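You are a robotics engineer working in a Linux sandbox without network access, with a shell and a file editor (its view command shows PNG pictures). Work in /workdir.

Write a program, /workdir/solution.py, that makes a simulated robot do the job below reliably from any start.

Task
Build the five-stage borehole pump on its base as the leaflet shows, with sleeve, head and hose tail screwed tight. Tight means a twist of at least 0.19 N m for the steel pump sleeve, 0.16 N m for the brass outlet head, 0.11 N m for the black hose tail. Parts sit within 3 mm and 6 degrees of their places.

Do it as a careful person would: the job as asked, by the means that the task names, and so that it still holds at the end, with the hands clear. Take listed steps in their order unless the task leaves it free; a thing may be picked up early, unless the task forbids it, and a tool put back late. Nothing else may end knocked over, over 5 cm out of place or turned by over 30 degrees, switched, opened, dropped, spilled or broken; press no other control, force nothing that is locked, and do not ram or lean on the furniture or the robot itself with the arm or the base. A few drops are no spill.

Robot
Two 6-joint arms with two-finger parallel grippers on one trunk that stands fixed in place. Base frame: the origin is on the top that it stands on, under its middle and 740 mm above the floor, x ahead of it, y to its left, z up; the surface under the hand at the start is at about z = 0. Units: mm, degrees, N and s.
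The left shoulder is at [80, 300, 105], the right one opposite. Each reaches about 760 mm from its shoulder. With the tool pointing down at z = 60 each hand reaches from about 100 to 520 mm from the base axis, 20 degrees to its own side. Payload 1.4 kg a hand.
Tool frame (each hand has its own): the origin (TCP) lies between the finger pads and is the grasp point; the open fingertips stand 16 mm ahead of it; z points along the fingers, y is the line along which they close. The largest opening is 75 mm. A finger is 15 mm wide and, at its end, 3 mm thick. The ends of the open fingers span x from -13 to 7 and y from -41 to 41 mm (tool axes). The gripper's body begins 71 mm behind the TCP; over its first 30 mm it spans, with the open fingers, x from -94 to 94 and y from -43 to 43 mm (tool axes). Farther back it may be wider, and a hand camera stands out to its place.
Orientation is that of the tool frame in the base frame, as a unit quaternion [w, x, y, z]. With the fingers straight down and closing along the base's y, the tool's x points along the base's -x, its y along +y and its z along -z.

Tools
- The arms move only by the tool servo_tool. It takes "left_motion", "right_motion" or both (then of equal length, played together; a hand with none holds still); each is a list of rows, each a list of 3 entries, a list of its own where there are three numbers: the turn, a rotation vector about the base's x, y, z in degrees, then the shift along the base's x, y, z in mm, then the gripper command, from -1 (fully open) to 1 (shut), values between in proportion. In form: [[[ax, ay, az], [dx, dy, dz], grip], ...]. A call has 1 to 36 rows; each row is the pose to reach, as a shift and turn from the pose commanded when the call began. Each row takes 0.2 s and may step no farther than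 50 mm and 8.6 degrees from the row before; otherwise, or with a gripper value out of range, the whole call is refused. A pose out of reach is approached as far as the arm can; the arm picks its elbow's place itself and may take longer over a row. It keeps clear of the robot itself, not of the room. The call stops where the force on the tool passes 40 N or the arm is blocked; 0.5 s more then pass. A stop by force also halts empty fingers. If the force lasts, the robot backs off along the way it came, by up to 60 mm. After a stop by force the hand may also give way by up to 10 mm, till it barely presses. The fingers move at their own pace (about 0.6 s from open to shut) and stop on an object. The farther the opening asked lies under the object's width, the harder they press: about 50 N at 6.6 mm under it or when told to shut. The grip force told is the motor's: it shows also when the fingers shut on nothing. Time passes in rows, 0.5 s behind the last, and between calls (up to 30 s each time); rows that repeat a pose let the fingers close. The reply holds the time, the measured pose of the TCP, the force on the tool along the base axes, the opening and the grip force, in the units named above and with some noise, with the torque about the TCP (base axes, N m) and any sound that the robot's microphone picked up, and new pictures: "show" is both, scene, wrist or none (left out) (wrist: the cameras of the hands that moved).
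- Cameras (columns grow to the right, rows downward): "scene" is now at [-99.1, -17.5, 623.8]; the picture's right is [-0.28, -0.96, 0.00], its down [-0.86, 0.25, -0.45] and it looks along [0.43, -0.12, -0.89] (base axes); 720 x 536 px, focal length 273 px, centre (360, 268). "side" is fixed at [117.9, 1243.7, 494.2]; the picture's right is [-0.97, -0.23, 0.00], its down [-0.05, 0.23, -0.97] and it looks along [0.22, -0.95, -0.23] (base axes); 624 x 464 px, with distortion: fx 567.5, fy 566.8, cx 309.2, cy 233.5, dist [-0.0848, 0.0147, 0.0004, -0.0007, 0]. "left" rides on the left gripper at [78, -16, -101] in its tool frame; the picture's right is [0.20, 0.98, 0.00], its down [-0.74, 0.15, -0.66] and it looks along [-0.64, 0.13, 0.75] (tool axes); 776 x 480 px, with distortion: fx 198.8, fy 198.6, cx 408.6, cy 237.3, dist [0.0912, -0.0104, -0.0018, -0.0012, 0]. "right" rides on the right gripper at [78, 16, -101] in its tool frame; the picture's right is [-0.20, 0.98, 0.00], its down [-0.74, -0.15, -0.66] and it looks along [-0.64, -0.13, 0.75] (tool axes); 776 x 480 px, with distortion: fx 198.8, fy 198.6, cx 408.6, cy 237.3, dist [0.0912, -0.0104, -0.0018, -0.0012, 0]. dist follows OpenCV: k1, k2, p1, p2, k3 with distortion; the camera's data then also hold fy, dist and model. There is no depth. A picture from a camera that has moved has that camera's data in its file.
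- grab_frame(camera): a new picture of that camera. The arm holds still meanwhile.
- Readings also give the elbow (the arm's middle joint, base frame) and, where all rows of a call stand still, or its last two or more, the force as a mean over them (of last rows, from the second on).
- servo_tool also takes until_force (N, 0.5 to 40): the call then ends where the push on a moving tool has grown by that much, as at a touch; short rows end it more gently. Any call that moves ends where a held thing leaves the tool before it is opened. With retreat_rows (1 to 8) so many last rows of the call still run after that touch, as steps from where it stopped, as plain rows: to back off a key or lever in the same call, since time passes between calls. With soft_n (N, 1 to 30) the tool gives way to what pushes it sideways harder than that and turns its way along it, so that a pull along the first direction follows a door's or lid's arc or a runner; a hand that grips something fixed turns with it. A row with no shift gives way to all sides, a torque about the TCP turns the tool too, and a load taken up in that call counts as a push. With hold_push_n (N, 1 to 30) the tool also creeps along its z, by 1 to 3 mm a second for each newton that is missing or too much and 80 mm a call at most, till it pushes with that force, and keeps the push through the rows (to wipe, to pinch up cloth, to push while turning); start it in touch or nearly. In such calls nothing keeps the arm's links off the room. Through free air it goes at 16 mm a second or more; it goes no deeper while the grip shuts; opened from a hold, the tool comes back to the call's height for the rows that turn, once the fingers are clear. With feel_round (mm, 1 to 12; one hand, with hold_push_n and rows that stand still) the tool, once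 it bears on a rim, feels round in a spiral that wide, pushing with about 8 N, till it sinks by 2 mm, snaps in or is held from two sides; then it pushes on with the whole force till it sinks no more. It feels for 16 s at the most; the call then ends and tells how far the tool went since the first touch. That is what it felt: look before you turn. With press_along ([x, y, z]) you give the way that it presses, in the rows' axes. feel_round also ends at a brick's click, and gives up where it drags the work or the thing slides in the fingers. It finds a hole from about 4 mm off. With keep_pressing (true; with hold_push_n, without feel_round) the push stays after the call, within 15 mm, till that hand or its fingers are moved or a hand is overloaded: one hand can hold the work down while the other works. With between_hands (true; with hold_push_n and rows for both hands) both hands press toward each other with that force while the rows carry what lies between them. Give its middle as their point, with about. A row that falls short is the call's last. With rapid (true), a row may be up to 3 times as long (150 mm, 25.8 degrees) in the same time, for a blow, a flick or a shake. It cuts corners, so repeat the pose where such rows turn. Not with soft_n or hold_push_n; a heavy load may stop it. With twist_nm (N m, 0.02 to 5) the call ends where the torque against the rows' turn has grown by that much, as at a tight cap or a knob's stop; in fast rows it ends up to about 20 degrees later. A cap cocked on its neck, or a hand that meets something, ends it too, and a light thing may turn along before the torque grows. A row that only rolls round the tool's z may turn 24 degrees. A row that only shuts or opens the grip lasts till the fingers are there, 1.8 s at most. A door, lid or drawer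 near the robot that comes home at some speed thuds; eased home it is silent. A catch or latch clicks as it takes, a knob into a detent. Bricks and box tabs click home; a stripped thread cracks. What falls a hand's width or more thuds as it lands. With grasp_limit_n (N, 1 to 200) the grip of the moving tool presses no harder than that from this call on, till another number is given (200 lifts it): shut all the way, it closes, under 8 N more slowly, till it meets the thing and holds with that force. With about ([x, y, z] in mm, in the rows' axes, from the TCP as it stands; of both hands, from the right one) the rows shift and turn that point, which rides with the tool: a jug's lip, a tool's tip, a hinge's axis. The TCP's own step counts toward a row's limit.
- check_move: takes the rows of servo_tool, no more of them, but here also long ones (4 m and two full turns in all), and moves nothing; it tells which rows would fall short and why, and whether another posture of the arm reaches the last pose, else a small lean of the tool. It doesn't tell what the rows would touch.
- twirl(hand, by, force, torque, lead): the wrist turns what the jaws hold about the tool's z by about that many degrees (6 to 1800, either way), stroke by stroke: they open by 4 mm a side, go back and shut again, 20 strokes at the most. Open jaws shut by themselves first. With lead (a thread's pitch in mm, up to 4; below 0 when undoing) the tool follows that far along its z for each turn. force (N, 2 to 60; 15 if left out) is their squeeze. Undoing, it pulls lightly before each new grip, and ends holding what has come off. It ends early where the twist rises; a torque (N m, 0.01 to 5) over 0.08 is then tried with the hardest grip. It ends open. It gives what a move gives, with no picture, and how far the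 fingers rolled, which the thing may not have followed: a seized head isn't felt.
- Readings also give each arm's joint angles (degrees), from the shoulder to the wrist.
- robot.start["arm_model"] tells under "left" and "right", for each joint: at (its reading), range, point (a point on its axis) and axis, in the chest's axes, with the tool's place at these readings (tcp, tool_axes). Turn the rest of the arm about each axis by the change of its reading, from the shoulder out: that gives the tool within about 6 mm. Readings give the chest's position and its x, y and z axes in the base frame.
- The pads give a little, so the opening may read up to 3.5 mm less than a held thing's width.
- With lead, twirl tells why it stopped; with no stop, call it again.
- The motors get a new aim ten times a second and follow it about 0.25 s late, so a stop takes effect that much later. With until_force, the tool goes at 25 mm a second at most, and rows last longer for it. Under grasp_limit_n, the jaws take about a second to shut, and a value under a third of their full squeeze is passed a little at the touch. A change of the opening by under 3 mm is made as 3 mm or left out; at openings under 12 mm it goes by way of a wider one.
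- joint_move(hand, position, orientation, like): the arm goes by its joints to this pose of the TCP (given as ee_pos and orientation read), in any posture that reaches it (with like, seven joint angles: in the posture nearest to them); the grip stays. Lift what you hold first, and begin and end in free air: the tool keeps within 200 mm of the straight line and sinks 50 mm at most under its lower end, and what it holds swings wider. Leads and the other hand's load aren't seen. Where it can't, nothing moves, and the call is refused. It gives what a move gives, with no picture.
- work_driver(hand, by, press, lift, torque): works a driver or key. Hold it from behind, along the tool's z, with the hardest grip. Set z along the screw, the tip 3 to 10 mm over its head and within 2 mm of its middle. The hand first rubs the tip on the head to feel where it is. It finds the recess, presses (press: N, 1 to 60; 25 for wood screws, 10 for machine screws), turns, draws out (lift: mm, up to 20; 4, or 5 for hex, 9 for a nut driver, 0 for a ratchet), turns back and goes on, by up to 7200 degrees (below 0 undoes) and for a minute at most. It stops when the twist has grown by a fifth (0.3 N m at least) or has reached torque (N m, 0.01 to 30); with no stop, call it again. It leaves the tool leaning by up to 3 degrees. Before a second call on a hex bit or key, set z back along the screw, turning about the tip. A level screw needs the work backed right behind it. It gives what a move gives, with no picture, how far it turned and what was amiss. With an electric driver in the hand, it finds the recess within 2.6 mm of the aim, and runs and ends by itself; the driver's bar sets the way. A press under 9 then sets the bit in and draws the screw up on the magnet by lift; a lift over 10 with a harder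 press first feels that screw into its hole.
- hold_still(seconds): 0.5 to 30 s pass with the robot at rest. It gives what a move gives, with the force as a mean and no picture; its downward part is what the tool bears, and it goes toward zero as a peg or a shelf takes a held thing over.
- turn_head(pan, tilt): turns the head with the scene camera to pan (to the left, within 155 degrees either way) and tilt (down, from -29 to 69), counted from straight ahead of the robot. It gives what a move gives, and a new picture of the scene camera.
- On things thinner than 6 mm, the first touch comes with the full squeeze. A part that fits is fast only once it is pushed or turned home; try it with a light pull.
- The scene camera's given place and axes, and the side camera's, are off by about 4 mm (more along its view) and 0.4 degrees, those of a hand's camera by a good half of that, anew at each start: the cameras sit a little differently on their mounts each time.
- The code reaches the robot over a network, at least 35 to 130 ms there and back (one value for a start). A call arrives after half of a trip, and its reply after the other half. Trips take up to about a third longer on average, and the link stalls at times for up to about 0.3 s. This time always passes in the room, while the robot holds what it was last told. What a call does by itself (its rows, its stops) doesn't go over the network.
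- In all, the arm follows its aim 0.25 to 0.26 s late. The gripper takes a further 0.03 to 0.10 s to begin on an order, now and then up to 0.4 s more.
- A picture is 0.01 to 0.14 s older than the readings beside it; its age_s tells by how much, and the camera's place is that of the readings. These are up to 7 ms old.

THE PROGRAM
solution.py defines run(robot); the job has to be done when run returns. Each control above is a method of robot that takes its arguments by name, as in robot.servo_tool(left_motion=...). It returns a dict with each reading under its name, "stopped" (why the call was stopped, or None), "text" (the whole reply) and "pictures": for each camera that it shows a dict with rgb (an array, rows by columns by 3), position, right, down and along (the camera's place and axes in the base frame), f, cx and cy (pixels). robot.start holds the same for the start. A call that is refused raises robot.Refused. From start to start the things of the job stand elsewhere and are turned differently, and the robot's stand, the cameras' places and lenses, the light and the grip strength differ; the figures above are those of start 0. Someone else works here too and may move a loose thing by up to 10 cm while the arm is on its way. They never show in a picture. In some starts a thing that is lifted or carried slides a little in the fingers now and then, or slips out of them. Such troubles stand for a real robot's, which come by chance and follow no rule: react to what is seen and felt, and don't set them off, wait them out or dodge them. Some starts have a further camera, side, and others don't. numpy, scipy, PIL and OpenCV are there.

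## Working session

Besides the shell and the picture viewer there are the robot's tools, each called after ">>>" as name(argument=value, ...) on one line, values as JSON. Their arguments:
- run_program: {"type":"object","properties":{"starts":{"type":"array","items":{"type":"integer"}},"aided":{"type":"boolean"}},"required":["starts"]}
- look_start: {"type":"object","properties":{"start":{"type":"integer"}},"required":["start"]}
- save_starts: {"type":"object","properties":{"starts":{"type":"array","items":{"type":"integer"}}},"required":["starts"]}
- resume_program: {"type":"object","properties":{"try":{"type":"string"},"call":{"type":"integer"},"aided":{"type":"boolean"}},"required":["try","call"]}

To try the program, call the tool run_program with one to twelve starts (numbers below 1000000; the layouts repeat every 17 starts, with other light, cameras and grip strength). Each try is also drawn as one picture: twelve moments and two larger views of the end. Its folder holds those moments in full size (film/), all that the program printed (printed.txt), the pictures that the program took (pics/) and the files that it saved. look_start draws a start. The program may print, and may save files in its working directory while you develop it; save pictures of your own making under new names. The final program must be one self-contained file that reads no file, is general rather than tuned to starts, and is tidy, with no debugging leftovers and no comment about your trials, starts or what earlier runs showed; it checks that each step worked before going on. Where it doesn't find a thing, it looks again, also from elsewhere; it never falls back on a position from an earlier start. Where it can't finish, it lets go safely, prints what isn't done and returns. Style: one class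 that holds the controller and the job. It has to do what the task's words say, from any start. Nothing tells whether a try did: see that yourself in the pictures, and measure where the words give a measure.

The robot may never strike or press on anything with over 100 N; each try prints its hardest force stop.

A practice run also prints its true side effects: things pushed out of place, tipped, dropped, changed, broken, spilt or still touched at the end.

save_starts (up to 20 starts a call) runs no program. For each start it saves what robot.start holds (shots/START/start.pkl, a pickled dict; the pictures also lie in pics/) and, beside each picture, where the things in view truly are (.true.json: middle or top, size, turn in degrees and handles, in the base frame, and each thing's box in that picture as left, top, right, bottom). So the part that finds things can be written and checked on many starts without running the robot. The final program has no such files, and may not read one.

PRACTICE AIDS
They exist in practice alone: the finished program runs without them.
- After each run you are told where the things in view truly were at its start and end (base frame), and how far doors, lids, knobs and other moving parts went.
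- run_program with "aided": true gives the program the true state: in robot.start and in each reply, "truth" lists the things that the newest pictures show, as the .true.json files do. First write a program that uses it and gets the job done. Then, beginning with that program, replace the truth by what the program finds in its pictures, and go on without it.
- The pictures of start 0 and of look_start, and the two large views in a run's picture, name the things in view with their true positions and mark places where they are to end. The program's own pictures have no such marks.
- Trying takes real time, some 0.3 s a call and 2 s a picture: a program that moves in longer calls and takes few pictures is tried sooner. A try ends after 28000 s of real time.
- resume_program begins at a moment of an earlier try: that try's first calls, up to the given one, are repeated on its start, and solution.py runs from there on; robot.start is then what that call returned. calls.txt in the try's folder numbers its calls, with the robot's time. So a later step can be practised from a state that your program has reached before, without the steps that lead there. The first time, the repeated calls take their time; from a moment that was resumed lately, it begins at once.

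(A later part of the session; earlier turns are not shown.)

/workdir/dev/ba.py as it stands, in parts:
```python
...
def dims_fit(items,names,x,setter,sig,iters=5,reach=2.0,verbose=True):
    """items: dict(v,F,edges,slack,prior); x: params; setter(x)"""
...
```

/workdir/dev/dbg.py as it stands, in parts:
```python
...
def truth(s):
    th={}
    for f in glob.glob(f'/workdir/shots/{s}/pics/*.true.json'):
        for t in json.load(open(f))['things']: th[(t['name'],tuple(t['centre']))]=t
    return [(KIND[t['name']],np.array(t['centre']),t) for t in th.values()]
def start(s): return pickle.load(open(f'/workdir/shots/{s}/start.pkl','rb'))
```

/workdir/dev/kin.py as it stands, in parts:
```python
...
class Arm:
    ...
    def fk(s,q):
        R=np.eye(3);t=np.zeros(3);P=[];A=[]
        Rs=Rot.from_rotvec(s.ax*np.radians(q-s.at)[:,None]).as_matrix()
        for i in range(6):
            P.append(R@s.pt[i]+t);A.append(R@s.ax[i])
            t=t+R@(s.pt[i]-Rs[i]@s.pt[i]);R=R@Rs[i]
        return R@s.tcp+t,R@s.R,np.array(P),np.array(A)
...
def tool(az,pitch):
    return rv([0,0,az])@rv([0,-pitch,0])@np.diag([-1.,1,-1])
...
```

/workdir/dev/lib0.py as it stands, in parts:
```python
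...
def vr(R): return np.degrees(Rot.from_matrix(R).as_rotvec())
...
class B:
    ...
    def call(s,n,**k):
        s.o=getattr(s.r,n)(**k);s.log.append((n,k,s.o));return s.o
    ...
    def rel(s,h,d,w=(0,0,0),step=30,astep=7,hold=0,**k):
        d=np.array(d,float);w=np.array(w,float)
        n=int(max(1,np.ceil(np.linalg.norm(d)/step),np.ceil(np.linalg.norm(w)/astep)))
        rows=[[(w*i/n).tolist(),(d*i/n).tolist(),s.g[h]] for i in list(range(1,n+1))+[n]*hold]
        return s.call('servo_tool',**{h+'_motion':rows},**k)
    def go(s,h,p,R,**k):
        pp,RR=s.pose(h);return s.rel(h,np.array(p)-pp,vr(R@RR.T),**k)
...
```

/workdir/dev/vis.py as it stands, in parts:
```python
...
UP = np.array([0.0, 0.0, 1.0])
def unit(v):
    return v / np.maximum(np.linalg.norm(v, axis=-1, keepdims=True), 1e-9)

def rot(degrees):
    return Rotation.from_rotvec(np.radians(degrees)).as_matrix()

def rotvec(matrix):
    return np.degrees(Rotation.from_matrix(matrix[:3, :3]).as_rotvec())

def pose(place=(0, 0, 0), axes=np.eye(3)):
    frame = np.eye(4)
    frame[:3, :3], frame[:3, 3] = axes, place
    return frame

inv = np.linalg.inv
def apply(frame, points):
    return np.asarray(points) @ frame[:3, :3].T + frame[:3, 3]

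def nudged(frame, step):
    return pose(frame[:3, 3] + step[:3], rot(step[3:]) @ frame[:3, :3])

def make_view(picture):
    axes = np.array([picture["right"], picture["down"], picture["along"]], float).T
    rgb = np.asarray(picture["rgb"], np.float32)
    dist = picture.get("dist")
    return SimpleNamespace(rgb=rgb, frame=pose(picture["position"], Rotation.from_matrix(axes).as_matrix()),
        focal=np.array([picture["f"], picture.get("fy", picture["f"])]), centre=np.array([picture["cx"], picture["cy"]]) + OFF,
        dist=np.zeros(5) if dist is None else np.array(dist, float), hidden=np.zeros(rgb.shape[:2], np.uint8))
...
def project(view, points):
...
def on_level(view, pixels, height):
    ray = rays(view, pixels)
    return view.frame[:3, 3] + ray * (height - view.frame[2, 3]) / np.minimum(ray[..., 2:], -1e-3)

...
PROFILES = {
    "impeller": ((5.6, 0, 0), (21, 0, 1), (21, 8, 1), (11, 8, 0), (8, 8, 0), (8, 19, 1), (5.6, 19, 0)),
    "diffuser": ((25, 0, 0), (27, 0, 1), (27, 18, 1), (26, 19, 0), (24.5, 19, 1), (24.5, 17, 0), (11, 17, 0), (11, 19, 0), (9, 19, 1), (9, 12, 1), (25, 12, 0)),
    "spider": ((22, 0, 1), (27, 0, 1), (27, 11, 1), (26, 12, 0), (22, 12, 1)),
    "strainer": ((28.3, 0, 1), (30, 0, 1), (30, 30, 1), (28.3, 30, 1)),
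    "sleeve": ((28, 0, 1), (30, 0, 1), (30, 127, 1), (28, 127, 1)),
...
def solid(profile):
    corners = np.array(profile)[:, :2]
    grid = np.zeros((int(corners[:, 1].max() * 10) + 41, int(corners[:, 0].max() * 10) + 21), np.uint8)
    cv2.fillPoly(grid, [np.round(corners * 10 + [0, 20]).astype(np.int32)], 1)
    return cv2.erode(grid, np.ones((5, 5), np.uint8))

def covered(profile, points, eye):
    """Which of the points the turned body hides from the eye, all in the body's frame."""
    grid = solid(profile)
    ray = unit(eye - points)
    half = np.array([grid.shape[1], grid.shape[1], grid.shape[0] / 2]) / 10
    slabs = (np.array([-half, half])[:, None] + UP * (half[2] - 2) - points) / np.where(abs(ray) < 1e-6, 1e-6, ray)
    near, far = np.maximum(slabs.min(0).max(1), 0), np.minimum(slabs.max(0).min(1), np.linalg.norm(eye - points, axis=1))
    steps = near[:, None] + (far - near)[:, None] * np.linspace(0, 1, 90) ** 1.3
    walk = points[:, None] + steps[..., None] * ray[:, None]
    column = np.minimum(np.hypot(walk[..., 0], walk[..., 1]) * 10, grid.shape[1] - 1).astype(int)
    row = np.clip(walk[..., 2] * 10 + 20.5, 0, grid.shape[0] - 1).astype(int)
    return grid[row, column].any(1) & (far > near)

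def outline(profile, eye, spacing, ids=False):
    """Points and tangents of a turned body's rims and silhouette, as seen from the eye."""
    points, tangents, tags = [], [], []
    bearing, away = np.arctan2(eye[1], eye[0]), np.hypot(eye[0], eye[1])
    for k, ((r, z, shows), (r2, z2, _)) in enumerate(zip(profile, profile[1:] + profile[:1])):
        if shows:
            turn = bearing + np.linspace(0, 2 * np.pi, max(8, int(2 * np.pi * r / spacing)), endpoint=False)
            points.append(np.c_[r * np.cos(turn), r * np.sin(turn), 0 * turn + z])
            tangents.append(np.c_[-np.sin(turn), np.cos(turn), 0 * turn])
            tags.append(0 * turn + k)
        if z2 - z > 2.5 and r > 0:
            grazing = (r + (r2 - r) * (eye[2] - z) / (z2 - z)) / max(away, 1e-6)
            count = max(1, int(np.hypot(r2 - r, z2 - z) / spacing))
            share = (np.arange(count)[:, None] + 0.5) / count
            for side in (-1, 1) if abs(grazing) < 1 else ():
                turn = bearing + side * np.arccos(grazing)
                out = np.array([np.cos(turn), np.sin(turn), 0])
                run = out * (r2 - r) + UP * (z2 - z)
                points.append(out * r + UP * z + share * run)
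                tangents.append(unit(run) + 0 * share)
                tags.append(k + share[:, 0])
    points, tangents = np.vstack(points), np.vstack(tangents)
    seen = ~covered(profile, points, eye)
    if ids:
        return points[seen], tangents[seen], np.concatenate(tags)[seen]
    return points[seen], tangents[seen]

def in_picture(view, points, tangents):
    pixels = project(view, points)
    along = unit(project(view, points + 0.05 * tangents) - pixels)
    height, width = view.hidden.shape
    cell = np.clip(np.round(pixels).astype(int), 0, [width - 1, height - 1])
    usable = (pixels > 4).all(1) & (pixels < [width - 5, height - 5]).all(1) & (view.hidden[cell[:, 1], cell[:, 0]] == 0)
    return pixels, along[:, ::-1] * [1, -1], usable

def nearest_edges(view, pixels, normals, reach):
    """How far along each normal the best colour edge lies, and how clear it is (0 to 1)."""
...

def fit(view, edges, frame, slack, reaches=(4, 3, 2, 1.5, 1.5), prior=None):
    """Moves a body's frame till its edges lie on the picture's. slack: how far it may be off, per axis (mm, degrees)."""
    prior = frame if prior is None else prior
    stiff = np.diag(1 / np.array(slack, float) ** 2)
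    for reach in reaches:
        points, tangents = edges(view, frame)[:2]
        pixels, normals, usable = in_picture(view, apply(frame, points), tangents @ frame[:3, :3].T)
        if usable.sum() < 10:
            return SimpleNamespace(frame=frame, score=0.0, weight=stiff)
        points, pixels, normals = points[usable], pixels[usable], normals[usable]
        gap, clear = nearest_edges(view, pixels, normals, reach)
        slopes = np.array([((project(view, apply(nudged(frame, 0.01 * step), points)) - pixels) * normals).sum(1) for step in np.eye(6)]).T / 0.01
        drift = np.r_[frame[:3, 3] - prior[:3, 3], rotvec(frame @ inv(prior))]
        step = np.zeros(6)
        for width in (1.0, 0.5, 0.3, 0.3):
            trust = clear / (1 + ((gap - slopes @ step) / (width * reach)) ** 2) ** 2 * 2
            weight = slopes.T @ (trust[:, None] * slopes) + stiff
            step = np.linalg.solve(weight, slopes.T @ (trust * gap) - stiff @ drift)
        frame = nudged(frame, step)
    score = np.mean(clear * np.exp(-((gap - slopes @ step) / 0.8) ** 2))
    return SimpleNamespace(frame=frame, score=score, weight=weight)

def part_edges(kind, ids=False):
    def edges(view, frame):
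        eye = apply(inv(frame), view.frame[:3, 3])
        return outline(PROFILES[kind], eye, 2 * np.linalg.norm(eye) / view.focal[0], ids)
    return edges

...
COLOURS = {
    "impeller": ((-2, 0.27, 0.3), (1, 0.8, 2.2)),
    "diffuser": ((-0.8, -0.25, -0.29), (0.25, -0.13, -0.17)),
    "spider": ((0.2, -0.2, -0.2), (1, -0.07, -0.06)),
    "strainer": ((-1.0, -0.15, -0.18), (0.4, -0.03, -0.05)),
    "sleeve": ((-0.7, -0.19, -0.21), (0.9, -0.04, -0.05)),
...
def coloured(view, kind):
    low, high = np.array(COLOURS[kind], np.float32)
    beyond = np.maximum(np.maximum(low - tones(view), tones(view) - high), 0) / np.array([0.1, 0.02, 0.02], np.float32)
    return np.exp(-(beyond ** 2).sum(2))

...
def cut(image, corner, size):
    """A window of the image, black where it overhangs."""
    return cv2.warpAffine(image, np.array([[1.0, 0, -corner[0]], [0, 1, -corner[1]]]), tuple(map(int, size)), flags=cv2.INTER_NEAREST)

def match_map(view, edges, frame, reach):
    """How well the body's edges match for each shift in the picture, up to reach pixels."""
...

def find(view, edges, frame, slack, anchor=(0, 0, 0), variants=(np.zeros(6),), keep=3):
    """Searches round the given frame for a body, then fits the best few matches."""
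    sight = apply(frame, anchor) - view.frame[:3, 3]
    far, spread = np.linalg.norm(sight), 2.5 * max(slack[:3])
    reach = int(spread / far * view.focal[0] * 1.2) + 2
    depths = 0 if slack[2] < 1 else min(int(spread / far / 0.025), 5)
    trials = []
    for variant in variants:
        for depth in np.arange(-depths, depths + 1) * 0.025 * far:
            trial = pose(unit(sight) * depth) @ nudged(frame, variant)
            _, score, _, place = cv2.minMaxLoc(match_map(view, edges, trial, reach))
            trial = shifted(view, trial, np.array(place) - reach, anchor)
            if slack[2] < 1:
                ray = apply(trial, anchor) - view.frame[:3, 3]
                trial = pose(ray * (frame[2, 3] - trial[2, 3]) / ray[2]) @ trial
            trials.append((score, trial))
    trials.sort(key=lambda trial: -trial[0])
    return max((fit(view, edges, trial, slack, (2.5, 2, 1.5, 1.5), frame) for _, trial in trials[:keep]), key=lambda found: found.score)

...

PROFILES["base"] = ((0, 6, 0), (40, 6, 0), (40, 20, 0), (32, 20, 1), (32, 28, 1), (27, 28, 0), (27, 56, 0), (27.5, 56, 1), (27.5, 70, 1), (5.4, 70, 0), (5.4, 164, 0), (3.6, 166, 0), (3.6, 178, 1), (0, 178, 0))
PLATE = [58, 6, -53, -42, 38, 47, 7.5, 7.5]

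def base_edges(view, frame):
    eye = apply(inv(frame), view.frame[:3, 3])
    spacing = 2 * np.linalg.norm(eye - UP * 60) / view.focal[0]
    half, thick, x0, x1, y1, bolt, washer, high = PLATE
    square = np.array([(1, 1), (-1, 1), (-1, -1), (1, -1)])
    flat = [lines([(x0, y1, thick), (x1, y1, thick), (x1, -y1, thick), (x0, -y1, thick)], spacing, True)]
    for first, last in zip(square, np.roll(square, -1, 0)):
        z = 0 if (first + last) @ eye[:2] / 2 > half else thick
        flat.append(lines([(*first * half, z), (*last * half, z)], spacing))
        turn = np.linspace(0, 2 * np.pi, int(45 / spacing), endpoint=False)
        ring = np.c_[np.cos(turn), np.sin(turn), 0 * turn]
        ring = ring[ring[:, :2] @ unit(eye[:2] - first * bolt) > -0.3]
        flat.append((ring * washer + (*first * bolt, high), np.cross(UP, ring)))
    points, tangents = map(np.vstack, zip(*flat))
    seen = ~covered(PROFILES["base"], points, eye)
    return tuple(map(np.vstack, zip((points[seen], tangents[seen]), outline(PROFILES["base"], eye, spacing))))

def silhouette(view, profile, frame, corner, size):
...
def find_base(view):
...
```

View /workdir/pics/a.png

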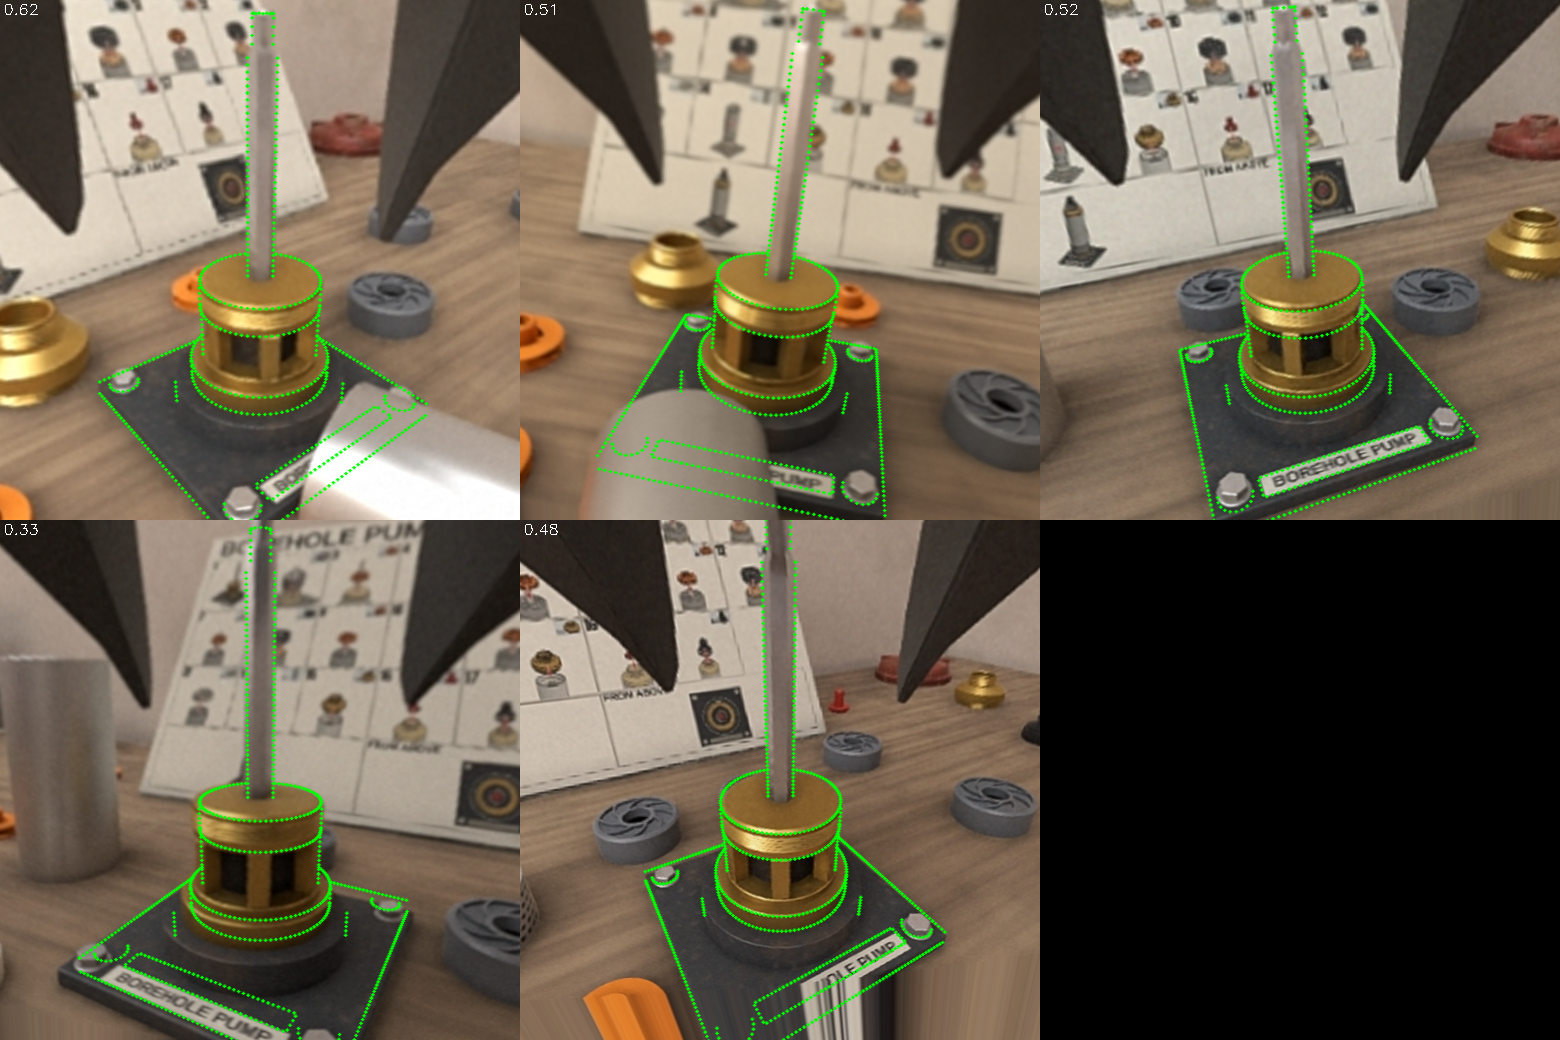

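```bash
cd /workdir/dev; python3 - <<'E'
import re
s=open('vis.py').read()
s=s.replace("return Rotation.from_rotvec(np.radians(degrees)).as_matrix()","return cv2.Rodrigues(np.radians(np.asarray(degrees, float)))[0]")
a=s.index("def covered");b=s.index("def outline")
s=s[:a]+'''def covered(profile, points, eye):
    """Which of the points the turned body hides from the eye, all in the body's frame."""
    grid = solid(profile)
    ray = unit(eye - points)
    half = np.array([grid.shape[1], grid.shape[1], grid.shape[0] / 2]) / 10
    slabs = (np.array([-half, half])[:, None] + UP * (half[2] - 2) - points) / np.where(abs(ray) < 1e-6, 1e-6, ray)
    near, far = np.maximum(slabs.min(0).max(1), 0), np.minimum(slabs.max(0).min(1), np.linalg.norm(eye - points, axis=1))
    steps = (near[:, None] + (far - near)[:, None] * np.linspace(0, 1, 80) ** 1.3).astype(np.float32)
    x, y, z = (10 * points.T).astype(np.float32)[..., None] + steps * (10 * ray.T).astype(np.float32)[..., None]
    return cv2.remap(grid, np.sqrt(x * x + y * y), z + 20, cv2.INTER_NEAREST).any(1) & (far > near)

'''+s[b:]
a=s.index("def fit(");b=s.index("def part_edges")
s=s[:a]+'''def fit(view, edges, frame, slack, reaches=(2.5, 2, 1.5, 1.5), prior=None):
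    """Moves a body's frame till its edges lie on the picture's. slack: how far it may be off, per axis (mm, degrees)."""
    prior = frame if prior is None else prior
    stiff = np.diag(1 / np.array(slack, float) ** 2)
    for k, reach in enumerate(reaches):
        if k % 2 == 0:
            model = edges(view, frame)
        points = apply(frame, model[0])
        pixels, normals, usable = in_picture(view, points, model[1] @ frame[:3, :3].T)
        if usable.sum() < 10:
            return SimpleNamespace(frame=frame, score=0.0, weight=stiff, loose=np.eye(6))
        points, pixels, normals = points[usable], pixels[usable], normals[usable]
        gap, clear = nearest_edges(view, pixels, normals, reach)
        pull = ((project(view, points + 0.01 * np.eye(3)[:, None]) - pixels) * normals).sum(2).T / 0.01
        slopes = np.c_[pull, np.radians(np.cross(points - frame[:3, 3], pull))]
        drift = np.r_[frame[:3, 3] - prior[:3, 3], rotvec(frame @ inv(prior))]
        step = np.zeros(6)
        for width in (1.0, 0.7, 0.5, 0.5):
            trust = 2 * clear / (1 + ((gap - slopes @ step) / (width * reach)) ** 2) ** 2
            weight = slopes.T @ (trust[:, None] * slopes) + stiff
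            step = np.linalg.solve(weight, slopes.T @ (trust * gap) - stiff @ drift)
        frame = nudged(frame, step)
    score = np.sum(clear * np.exp(-((gap - slopes @ step) / 0.8) ** 2)) / max(len(gap), 0.3 * len(usable))
    return SimpleNamespace(frame=frame, score=score, weight=weight, loose=np.linalg.cholesky(inv(slopes.T @ slopes / len(gap) + 2 * stiff)))

def refit(view, edges, found, slack, prior, tries):
    """Fits again from starts a few pixels off, since parallel edges can trap a fit."""
    chance = np.random.default_rng(0)
    for _ in range(tries):
        other = fit(view, edges, nudged(found.frame, found.loose @ chance.normal(size=6) * chance.uniform(0.5, 1.3)), slack, (4, 3, 2, 1.5, 1.5), prior)
        found = max(found, other, key=lambda result: result.score)
    return found

'''+s[b:]
s=s.replace("variants=(np.zeros(6),), keep=3):","variants=(np.zeros(6),), keep=3, tries=4):")
s=s.replace("""    return max((fit(view, edges, trial, slack, (2.5, 2, 1.5, 1.5), frame) for _, trial in trials[:keep]), key=lambda found: found.score)""","""    best = max((fit(view, edges, trial, slack, prior=frame) for _, trial in trials[:keep]), key=lambda found: found.score)
    return refit(view, edges, best, slack, frame, tries)""")
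s=s.replace("PLATE = [58, 6, -53, -42, 38, 47, 7.5, 7.5]","PLATE = [60, 6, -54, -44, 39, 50, 7.3, 7.5]")
open('vis.py','w').write(s)
E
cat > t10.py <<'E'
from ba import *
import time
items=pickle.load(open('/tmp/items.pkl','rb'))
names='half thick x0 x1 y1 bolt washer high boss zboss rfl zfl0 zfl1 rthr zthr rtop ztop rsh rtip ztip'.split()
def setter(x):
    vis.PLATE[:]=x[:8];boss,zboss,rfl,zfl0,zfl1,rthr,zthr,rtop,ztop,rsh,rtip,ztip=x[8:]
    PROFILES['base']=((0,6,0),(boss,6,0),(boss,zboss,0),(rfl,zfl0,1),(rfl,zfl1,1),(27,zfl1,0),(27,zthr,0),(rthr,zthr,1),(rthr,ztop-2,0),(rtop,ztop,1),(rsh,ztop,0),(rsh,ztip-14,0),(rtip,ztip-12,0),(rtip,ztip,1),(0,ztip,0))
    solid.cache_clear()
x=[60,6,-54,-44,39,50,7.3,7.5,41.5,21.5,33,21.5,31,27.8,59,27.3,72,5.7,4,182]
sig=np.ones(20)*3;sig[0]=.01
for rep in range(2):
    setter(x);t=time.time()
    for I in items:
        I['v'].rgb=I['v'].rgb.astype(np.float32);I['edges']=base_edges
        r=fit(I['v'],base_edges,I['F'],[10,10,10,3,3,3]);r=refit(I['v'],base_edges,r,[10,10,10,3,3,3],I['F'],12);I['F']=r.frame;I['score']=r.score
    print(np.array([I['score'] for I in items]),(time.time()-t)/48/13)
    good=[I for I in items if I['score']>.5]
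    x=dims_fit(good,names,x,setter,sig,5,verbose=False)
for I in items:
    r=fit(I['v'],base_edges,I['F'],[30,30,30,9,9,9]);I['F']=r.frame;I['W']=r.weight;I['score']=r.score
    I.pop('edges');I['v'].rgb=I['v'].rgb.astype(np.uint8)
pickle.dump(items,open('/tmp/items2.pkl','wb'))
E
export OMP_NUM_THREADS=1 OPENBLAS_NUM_THREADS=1; time python3 t10.py
```

```text
[0.67 0.62 0.68 0.6  0.55 0.6  0.65 0.68 0.57 0.52 0.49 0.44 0.47 0.5  0.55 0.61 0.69 0.69 0.45 0.66 0.39 0.65 0.69 0.59 0.6  0.59 0.59 0.6  0.34 0.54 0.58 0.57 0.74 0.67 0.67 0.67 0.7  0.65 0.72
 0.45 0.6  0.56 0.52 0.55 0.5  0.54 0.56 0.56] 0.019822971943097237
half=60.00(0.01) thick=7.60(0.12) x0=-54.20(0.07) x1=-46.34(0.06) y1=38.97(0.12) bolt=50.02(0.05) washer=7.35(0.05) high=8.25(0.12) boss=41.70(0.10) zboss=21.50(3.00) rfl=33.41(0.03) zfl0=22.52(0.11) zfl1=32.20(0.11) rthr=27.80(0.05) zthr=60.21(0.14) rtop=27.64(0.04) ztop=73.36(0.13) rsh=5.83(0.02) rtip=4.11(0.06) ztip=184.87(0.21)
[0.72 0.66 0.74 0.63 0.57 0.66 0.73 0.7  0.65 0.57 0.52 0.44 0.54 0.58 0.62 0.65 0.74 0.76 0.69 0.75 0.38 0.72 0.74 0.67 0.68 0.65 0.66 0.66 0.3  0.65 0.65 0.6  0.76 0.77 0.72 0.75 0.72 0.76 0.75
 0.45 0.66 0.63 0.59 0.61 0.57 0.6  0.63 0.56] 0.02091436546582442
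half=60.00(0.01) thick=7.76(0.11) x0=-54.28(0.06) x1=-46.41(0.06) y1=38.81(0.10) bolt=50.05(0.04) washer=7.36(0.05) high=8.34(0.11) boss=41.72(0.09) zboss=21.50(3.00) rfl=33.44(0.03) zfl0=22.63(0.10) zfl1=32.29(0.10) rthr=27.76(0.05) zthr=60.29(0.13) rtop=27.69(0.03) ztop=73.50(0.12) rsh=5.83(0.02) rtip=4.11(0.05) ztip=185.11(0.19)
real	0m50.584s
user	0m49.760s
sys	0m0.708s
```

```bash
cd /workdir/dev; python3 - <<'E'
s=open('vis.py').read()
a=s.index('PROFILES["base"]');b=s.index("def base_edges")
s=s[:a]+'''PROFILES["base"] = ((0, 8, 0), (41.8, 8, 0), (41.8, 22, 0), (33.5, 22.5, 1), (33.5, 32.2, 1), (27, 32.2, 0), (27, 60.2, 0), (27.8, 60.2, 1), (27.8, 71.5, 0), (27.7, 73.6, 1), (5.8, 73.6, 0), (5.8, 170, 0), (4.1, 172, 0), (4.1, 185, 1), (0, 185, 0))
PLATE = [60, 8, -54.3, -46.4, 38.8, 50, 7.35, 8.4]

'''+s[b:]
open('vis.py','w').write(s)
E
cat > t11.py <<'E'
from ba import *
from kin import Arm
from scipy.optimize import least_squares
items=pickle.load(open('/tmp/items2.pkl','rb'))
for s in(0,4,10):
  for h in('left','right'):
    J=[I for I in items if I['s']==s and I['h']==h and I['score']>.55];a=Arm(J[0]['model'],np.array([0,0,105.]))
    D=[]
    for I in J:
        o=I['o'];T=pose(o[h+'_ee_pos'],Rotation.from_quat(np.roll(o[h+'_orientation'],-1)).as_matrix());p,R=a.fk(I['q'])[:2]
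        I['M']=inv(pose(p,R))@I['v'].frame;I['C']=I['B']@inv(I['F'])@I['v'].frame
        D.append(np.r_[p-T[:3,3],rotvec(R@T[:3,:3].T)])
    def res(x):
        r=[]
        for I in J:
            p,R=a.fk(I['q']+x[:6])[:2];C=nudged(pose(p,R)@I['M']@pose(x[9:12]),np.r_[x[6:8],0,0,0,0]);Ct=pose(I['B'][:3,3])@pose(axes=rot([0,0,x[8]]))@pose(-I['B'][:3,3])@I['C']
            r+=list((C[:3,3]-Ct[:3,3])/1)+list(rotvec(C@inv(Ct))/.3)
        return np.r_[r,x[:6]/3,x[6:8]/5,x[8]/1,x[9:]/2]
    r=least_squares(res,np.zeros(12));e=r.fun[:-12].reshape(-1,6)*[1,1,1,.3,.3,.3]
    print(s,h,len(J),r.x,'rms',e.std(0),'fk-read',abs(np.array(D)).max(0))
    if s==0: print(e)
E
python3 t11.py
```

```text
0 left 8 [ 0.5  -1.07  1.22 -1.89  1.03  2.19 -2.07  2.7   0.19 -0.67  3.12 -8.29] rms [1.07 1.48 1.8  0.2  0.18 0.17] fk-read [0.33 0.36 0.51 0.1  0.13 0.12]
[[ 1.02 -0.29 -3.12  0.17  0.    0.  ]
 [ 1.32 -2.52  1.13 -0.18 -0.21 -0.14]
 [-0.88 -1.71 -0.84  0.   -0.03 -0.31]
 [ 0.5   0.58  2.58 -0.03 -0.06  0.02]
 [-0.07 -0.73  0.23 -0.24 -0.08  0.27]
 [-1.26  1.03  1.9   0.3   0.3   0.12]
 [ 1.08  1.78 -1.55  0.28  0.3  -0.04]
 [-1.63  1.76 -1.28 -0.17 -0.16  0.16]]
0 right 5 [ 1.11 -0.74 -0.12  2.1   3.36 -5.31  4.76  8.28  0.75  0.49  4.74 -0.78] rms [1.54 1.45 1.89 0.28 0.19 0.13] fk-read [0.24 0.3  0.18 0.08 0.08 0.07]
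[[ 1.54  0.22 -2.3  -0.07  0.1   0.12]
 [ 1.9   2.17  1.52  0.41 -0.16  0.1 ]
 [-1.13  0.43  2.52 -0.11  0.08 -0.22]
 [-0.4  -1.04 -1.78 -0.39  0.28 -0.08]
 [-2.1  -2.12 -1.03  0.23 -0.25  0.05]]
4 left 7 [ 0.07 -1.08  1.39  1.51  2.83 -0.03  7.25 -7.13  0.55  0.08  1.78 -5.44] rms [1.46 2.09 1.44 0.49 0.48 0.49] fk-read [0.47 0.34 0.47 0.12 0.17 0.12]
4 right 7 [-0.31  0.73 -1.14  1.44  0.37 -0.24  1.51 -1.53 -0.49  1.9   2.66 -4.63] rms [1.86 1.36 1.98 0.35 0.62 0.49] fk-read [0.36 0.28 0.48 0.07 0.19 0.1 ]
10 left 7 [ -1.     0.4   -1.46  -3.16  -1.48  -3.22 -11.11  -0.46  -1.89  -0.95   4.37  -7.27] rms [0.67 1.09 1.91 0.14 0.2  0.16] fk-read [0.37 0.39 0.39 0.06 0.14 0.12]
10 right 8 [ 0.29 -0.25  0.38  1.86  1.14 -7.68 15.31  9.04 -2.1  -1.34  4.14 -8.69] rms [1.56 1.19 1.49 0.26 0.13 0.29] fk-read [0.33 0.35 0.28 0.09 0.09 0.08]
```

```bash
cd /workdir/dev; cat >> vis.py <<'E'

def height(kind):
    return max(z for _, z, _ in PROFILES[kind])

def radius(kind):
    return max(r for r, _, _ in PROFILES[kind])

def middle(kind, frame):
    return apply(frame, UP * height(kind) / 2)

def resting(kind, spot, lie):
    """A part's frame on the bench. lie: "up", "down", or the heading of its axis when on its side."""
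    if lie == "up":
        return pose((*spot[:2], 0))
    if lie == "down":
        return pose((*spot[:2], height(kind)), rot([180, 0, 0]))
    return pose((*spot[:2], radius(kind)), rot([0, 0, lie]) @ rot([0, 90, 0])) @ pose(-UP * height(kind) / 2)

def colour_map(view, kind, colour, frame, reach):
    """How much more of the part's colour lies inside its outline than round it, for each shift."""
    span = int(max(radius(kind), height(kind) / 2) * 2.2 * view.focal[0] / max(apply(inv(view.frame), middle(kind, frame))[2], 60)) + 6
    corner, size = np.round(project(view, middle(kind, frame))).astype(int) - span, np.array([2 * span + 1] * 2)
    inside = silhouette(view, PROFILES[kind], frame, corner, size)
    rim = cv2.dilate(inside, np.ones((9, 9), np.uint8)) - cv2.dilate(inside, np.ones((3, 3), np.uint8))
    stencil = inside / max(inside.sum(), 1) / FILL[kind] - rim / max(rim.sum(), 1)
    return np.minimum(cv2.matchTemplate(cut(colour, corner - reach, size + 2 * reach), stencil.astype(np.float32), cv2.TM_CCORR), 1)

FILL = dict(impeller=0.8, diffuser=0.75, spider=0.45, strainer=0.7, sleeve=0.8, head=0.75, valve=0.7, tail=0.75)

def spot_parts(view, kind, lies, region):
    """Likely places of this kind of part on the bench, best first."""
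    colour = coloured(view, kind) * (view.hidden == 0)
    sight = view.frame[2, 3] * 1.25 / view.focal[0]
    size = int(1.5 * radius(kind) / sight) | 1
    share = cv2.blur(colour, (size, size)) * region
    found = []
    for _ in range(14):
        _, most, _, pixel = cv2.minMaxLoc(share)
        if most < 0.4 * FILL[kind]:
            break
        reach = size + 2
        cv2.circle(share, pixel, size + 1, 0, -1)
        trials = []
        for lie in lies:
            level = middle(kind, resting(kind, (0, 0), lie))[2]
            frame = resting(kind, on_level(view, np.array(pixel, float), level), lie)
            shades = colour_map(view, kind, colour, frame, reach)
            _, score, _, place = cv2.minMaxLoc(shades + 1.5 * match_map(view, part_edges(kind), frame, reach))
            spot = on_level(view, np.array(pixel) + place - reach, level)
            trials.append(SimpleNamespace(kind=kind, frame=resting(kind, spot, lie), lie=lie, score=score, shade=shades[place[::-1]]))
        found.append(max(trials, key=lambda trial: trial.score))
    return sorted(found, key=lambda part: -part.score)
E
cat > t12.py <<'E'
from ba import *
import time
T={};Fa={};SC=[]
def scenes():
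    for s in range(17): yield s,start(s)['pictures']['scene'],truth(s)
for s,pic,th in scenes():
    v=make_view(pic);t0=time.time();B=find_base(v).frame
    g=on_level(v,np.indices(v.hidden.shape)[::-1].transpose(1,2,0).astype(float),10)
    reg=(g[...,0]>20)&(g[...,0]<720)&(g[...,1]>-680)&(g[...,1]<580)
    its=[]
    for kind in COLOURS:
        if kind=='wood':continue
        for p in spot_parts(v,kind,['up']+(list(range(0,180,15)) if kind=='sleeve' else []),reg.astype(np.float32)):
            d=min(np.linalg.norm((middle(kind,p.frame)-c)[:2]) for k,c,t in th if k==kind)
            (T if d<20 else Fa).setdefault(kind,[]).append((round(p.score,2),round(float(p.shade),2),s,*middle(kind,p.frame)[:2].astype(int).tolist()))
            if d<20 and p.score>1.2 and kind in('impeller','spider','diffuser'):
                c=min((c for k,c,t in th if k==kind),key=lambda c:np.linalg.norm(c-p.frame[:3,3]))
                r=fit(v,part_edges(kind),p.frame,[5,5,.01,.01,.01,.01],(1.5,1.5,1.5));its.append((c[:2],project(v,r.frame[:3,3])))
    from scipy.optimize import least_squares
    F=v.frame.copy();P=np.array([[*c,0] for c,u in its]);U=np.array([u for c,u in its])
    def res(x): v.frame=nudged(F,x);return np.r_[((project(v,P)-U)/.25).ravel(),x[:3]/4,x[3:]/.3]
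    r=least_squares(res,np.zeros(6),loss='soft_l1');res(r.x)
    f=find_base(v);SC.append(dict(v=v,F=f.frame,edges=base_edges,slack=[9,9,.01,.01,.01,9]))
    print(s,round(time.time()-t0,1),len(P),r.x,(r.fun[:-6]*.25).std().round(2),f.frame[:2,3],round(f.score,2))
for k in T:
    print(k,len(T[k]),'true',np.percentile([a[0] for a in T[k]],[0,10,50,90]),sorted(T[k])[:3]);print('   false',sorted(Fa.get(k,[]))[::-1][:4])
P0=list(vis.PLATE);R0=PROFILES['base']
def setter(x):
    vis.PLATE[:]=np.array(P0)*x[0]/60;PROFILES['base']=tuple((r*x[1]/60,z*x[2]/60,e) for r,z,e in R0);solid.cache_clear()
dims_fit(SC,['plate','r','z'],[58,58,58],setter,[3,3,3],5,1.5,False)
E
export OMP_NUM_THREADS=1 OPENBLAS_NUM_THREADS=1; time python3 t12.py
```

```text
0 1.8 9 [ 0.02 -1.06 -2.46 -0.27  0.28  0.06] 0.09 [371.31 -19.95] 0.44
1 2.1 9 [-2.22 -1.95 -5.98 -0.36  0.35  0.03] 0.13 [372.5  -20.06] 0.57
2 2.1 11 [-0.53 -0.9   0.65  0.04 -0.32 -0.1 ] 0.09 [372.35 -20.23] 0.56
3 1.8 8 [-3.23 -3.2   2.72 -0.06  0.04  0.21] 0.14 [372.88 -20.47] 0.57
4 1.8 10 [-5.66 -0.04  1.89  0.08  0.1   0.01] 0.11 [ 372.73 -120.72] 0.61
5 1.8 10 [-0.98  2.57 -4.7  -0.19  0.09 -0.05] 0.11 [372.35 -20.65] 0.62
6 1.7 9 [ 5.94  2.09 -3.93 -0.01  0.27  0.29] 0.16 [371.94 -70.36] 0.61
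7 1.6 11 [ 1.67  8.2  -2.64  0.06 -0.    0.27] 0.14 [372.5  -19.96] 0.61
8 1.8 9 [-0.54  1.12 -0.02  0.    0.13  0.15] 0.1 [372.59 -20.31] 0.54
9 1.8 8 [-1.39 -0.01 -0.47 -0.08  0.5   0.28] 0.13 [372.75 -20.59] 0.55
10 1.8 10 [-1.12 -0.53 -6.36 -0.25  0.2   0.04] 0.06 [372.54  79.93] 0.61
11 2.0 11 [ 3.67 -2.76 -3.87 -0.2   0.52 -0.06] 0.12 [372.51 -20.05] 0.52
12 1.9 10 [-3.78 -0.49  2.64 -0.11  0.35  0.07] 0.09 [372.4  -20.63] 0.6
13 1.8 10 [-5.31 -2.74 -0.57 -0.01  0.27 -0.04] 0.13 [372.56 -20.01] 0.52
14 1.6 10 [-3.    0.42  0.05 -0.43  0.06 -0.1 ] 0.11 [372.15 -20.66] 0.56
15 1.6 8 [-1.63  2.33 -4.17  0.4   0.05 -0.36] 0.11 [ 372.62 -221.49] 0.63
16 1.7 8 [-2.43  0.63 -7.96 -0.2   0.48  0.21] 0.17 [ 372.77 -121.2 ] 0.53
impeller 89 true [0.57 1.5  1.68 1.8 ] [(0.57, 0.41, 8, 575, 310), (1.23, 0.41, 5, 67, 125), (1.28, 0.74, 2, 438, 431)]
   false [(1.61, 1.0, 16, 514, -41), (1.26, 0.81, 1, 500, 406)]
diffuser 76 true [1.12 1.44 1.65 1.73] [(1.12, 0.68, 3, 480, -460), (1.17, 0.74, 15, 149, -451), (1.18, 0.75, 9, 512, -448)]
   false [(1.17, 0.93, 4, 511, 36), (1.06, 0.71, 1, 329, 343), (0.89, 0.78, 9, 60, 227), (0.89, 0.77, 9, 54, 362)]
head 18 true [0.45 1.27 1.56 1.62] [(0.45, 0.29, 16, 321, -550), (0.95, 0.64, 14, 338, -420), (1.41, 0.91, 7, 673, -309)]
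   false [(1.32, 1.0, 9, 391, -21), (1.32, 1.0, 0, 387, -16), (1.32, 0.97, 6, 379, -77), (1.31, 1.0, 0, 387, -16)]
valve 14 true [1.19 1.21 1.44 1.65] [(1.19, 0.72, 15, 422, -388), (1.21, 0.78, 14, 442, 58), (1.22, 0.87, 10, 637, -144)]
   false [(0.33, 0.29, 10, 697, -299)]
strainer 2 true [1.01 1.02 1.04 1.06] [(1.01, 0.67, 3, 346, 438), (1.06, 0.68, 3, 346, 438)]
   false [(1.24, 1.0, 8, 486, 63), (1.18, 0.96, 14, 287, -57), (1.15, 0.97, 14, 284, -54), (1.06, 0.85, 14, 816, -712)]
plate=57.69(0.07) r=57.18(0.14) z=57.41(0.11)
real	0m32.341s
user	0m31.848s
sys	0m0.387s
```

```bash
cd /workdir/dev; cat > t13.py <<'E'
from ba import *
from kin import Arm
from scipy.optimize import least_squares
items=pickle.load(open('/tmp/items2.pkl','rb'))
# scale from table parts seen in the same hand pictures
BY={0:-20.3,4:-120.5,10:79.8}
rat=[]
for I in items:
    if I['score']<.6: continue
    v=I['v'];v.rgb=v.rgb.astype(np.float32);B=pose((372.5,BY[I['s']],0),I['B'][:3,:3]);F0=v.frame.copy()
    Fb=I['F'].copy();rel=inv(Fb)@v.frame;rel[:3,3]*=.963;v.frame=B@rel
    for k,c,t in truth(I['s']):
        if k not in('impeller','spider'): continue
        F=pose((*c[:2],0));u=project(v,c);D=np.linalg.norm(c-v.frame[:3,3])
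        if not(30<u[0]<740 and 30<u[1]<300 and D<330 and (c-v.frame[:3,3])@v.frame[:3,2]>60): continue
        r=find(v,part_edges(k),F,[4,4,.01,.01,.01,.01],(0,0,8),tries=0)
        if r.score>.55: rat.append((*(c[:2]-B[:2,3]),*(r.frame[:2,3]-B[:2,3]),I['s']))
    v.frame=F0
rat=np.array(rat)
for s in BY:
    a=rat[rat[:,4]==s];z=a[:,0]+1j*a[:,1];w=a[:,2]+1j*a[:,3];c=np.linalg.lstsq(np.c_[w,w*0+1],z,rcond=None)[0];print(s,len(a),abs(c[0])*.963*60,np.degrees(np.angle(c[0])),c[1],abs(np.c_[w,w*0+1]@c-z).std())
for sc in(56.5,57,57.5,58,58.5):
  tot=0
  for s in(0,4,10):
   for h in('left','right'):
    J=[I for I in items if I['s']==s and I['h']==h and I['score']>.55];a=Arm(J[0]['model'],np.array([0,0,105.]))
    for I in J:
        p,R=a.fk(I['q'])[:2];rel=inv(I['F'])@I['v'].frame;rel[:3,3]*=sc/60
        I['M']=inv(pose(p,R))@I['v'].frame;I['C']=pose((372.5,BY[s],0),I['B'][:3,:3])@rel
    def res(x):
        r=[]
        for I in J:
            p,R=a.fk(I['q']+x[:6])[:2];C=nudged(pose(p,R)@I['M']@pose(x[9:12]),np.r_[x[6:8],0,0,0,0]);Ct=pose(I['B'][:3,3])@pose(axes=rot([0,0,x[8]]))@pose(-I['B'][:3,3])@I['C']
            r+=list((C[:3,3]-Ct[:3,3])/1)+list(rotvec(C@inv(Ct))/.3)
        return np.r_[r,x[:6]/3,x[6:8]/1,x[8]/.5,x[9:]/1.5]
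    r=least_squares(res,np.zeros(12));e=r.fun[:-12].reshape(-1,6)*[1,1,1,.3,.3,.3];tot+=r.cost
    if sc==57.5:print(s,h,len(J),r.x,'rms',e.std(0))
  print(sc,tot)
E
time python3 t13.py
```

```text
0 5 57.409179802962775 0.5175621701943297 (-2.3472161963603737+0.31860831774102794j) 0.05717687209049547
4 2 3.965428037412339e-12 17.786448565545637 (-87.49999999999235+99.4999999999954j) 2.2045673070432626e-14
10 8 57.62339935661993 -1.7328558247718908 (-2.140322405636579+0.3830087714471542j) 0.07776190989045424
56.5 224.72598684739262
57 201.96381782013407
0 left 8 [ 0.94 -0.98  1.88 -2.63  1.1   2.27 -0.47  0.35 -0.15 -0.6  -1.05 -0.54] rms [0.72 0.73 0.92 0.2  0.18 0.17]
0 right 5 [ 1.12  1.34 -1.02  0.9   3.53 -5.03  0.46  0.76  0.44  0.77  0.66  1.41] rms [0.98 0.48 1.11 0.28 0.19 0.13]
4 left 7 [ 0.46  0.64  0.13  1.06  2.83 -0.04  0.47 -0.53  0.14 -0.32 -0.16  2.93] rms [1.16 1.6  1.56 0.5  0.48 0.49]
4 right 7 [-0.31  0.1   0.38  0.53  0.32 -0.33  0.39 -0.07 -0.39  1.22 -0.52  1.65] rms [1.36 0.87 0.53 0.35 0.62 0.49]
10 left 7 [ 0.89 -1.7   1.41 -3.96 -0.86 -2.43 -2.39 -0.36 -2.74 -2.55  1.32 -2.98] rms [0.55 0.81 1.33 0.27 0.33 0.19]
10 right 8 [ 0.25  1.17 -0.57  1.38  0.9  -8.06  1.32  0.38 -1.68 -1.55  1.28  0.59] rms [1.05 0.83 0.97 0.26 0.18 0.3 ]
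57.5 194.44940858280387
58 202.2314854102387
58.5 225.35823467822422
real	0m5.550s
user	0m5.217s
sys	0m0.401s
```

```bash
cd /workdir; python3 - <<'E'
s=open('dev/vis.py').read()
a=s.index('PROFILES["base"]');b=s.index("def base_edges")
s=s[:a]+'''PROFILES["base"] = ((0, 7.6, 0), (40, 7.6, 0), (40, 21.5, 0), (32, 21.6, 1), (32, 30.9, 1), (26, 30.9, 0), (26, 57.7, 0), (26.6, 57.7, 1), (26.6, 68.5, 0), (26.5, 70.4, 1), (5.6, 70.4, 0), (5.6, 163, 0), (3.95, 165, 0), (3.95, 177.3, 1), (0, 177.3, 0))
PLATE = [57.5, 7.5, -52, -44.5, 37.2, 48, 7.05, 8]

'''+s[b:]
open('dev/vis.py','w').write(s)
E
cat > dev/e4.py <<'E'
import sys;sys.path.insert(0,'/workdir/dev')
from kin import Arm
def run(robot):
    b=B(robot);rng=np.random.default_rng(1);np.set_printoptions(precision=2)
    h='left';a=Arm(robot.start['arm_model'][h],np.array([0,0,105.]))
    b.go(h,[398,294,230],tool(0,35));b.go(h,[490,294,190],tool(0,35))
    q0=np.delete(b.o[h+'_joint angles'],2);cur=[q0.copy()];out={}
    def jm(qs):
        p0,R0=a.fk(cur[0])[:2];rows=[]
        for q in qs:
            p,R=a.fk(q)[:2];rows.append([vr(R@R0.T).tolist(),(p-p0).tolist(),-1])
        b.call('servo_tool',left_motion=rows);cur[0]=qs[-1].copy()
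        return np.r_[np.delete(b.o[h+'_joint angles'],2)-q0,b.o[h+'_ee_pos']]
    d=np.array([.3,.9,-.8,1.2,-.8,.8])
    pats={'2x8':np.linspace(2.2,1,8),'3x8':np.linspace(3,1,8),'2x14':np.linspace(2.2,1,14),'1.6x10':np.ones(10)*1.6,'2.2c':np.ones(8)*2.2,'3c':np.ones(8)*3,'slow':np.repeat(np.linspace(1.6,.8,6),2)}
    for nm,amp in pats.items():
        R=[]
        sg=(-1)**np.arange(len(amp)) if nm!='slow' else (-1)**(np.arange(len(amp))//2)
        for rep in range(8):
            off=(rng.choice([-1,1],6) if rep%4==0 else off/abs(off)*(-1 if rep%2==0 else 1))*np.array([1,2,2,3,2,2])
            R.append(jm([q0+off,q0+off,q0+off*.5]+[q0+d*f*s*(-1)**rep for f,s in zip(amp,sg)]+[q0]))
        out[nm]=np.array(R)
    pickle.dump(out,open('fr.pkl','wb'))
E
cat dev/lib0.py dev/e4.py > solution.py; cat > dev/t14.py <<'E'
import pickle,glob,numpy as np
np.set_printoptions(precision=2,suppress=True,linewidth=200)
for f in sorted(glob.glob('/workdir/runs/006*/fr.pkl')):
    print(f)
    for k,R in pickle.load(open(f,'rb')).items():
        print(f'{k:7s}','std',R.std(0),'sign',(R[::2].mean(0)-R[1::2].mean(0))[:6]/2)
E
```

```text
(no output)
```

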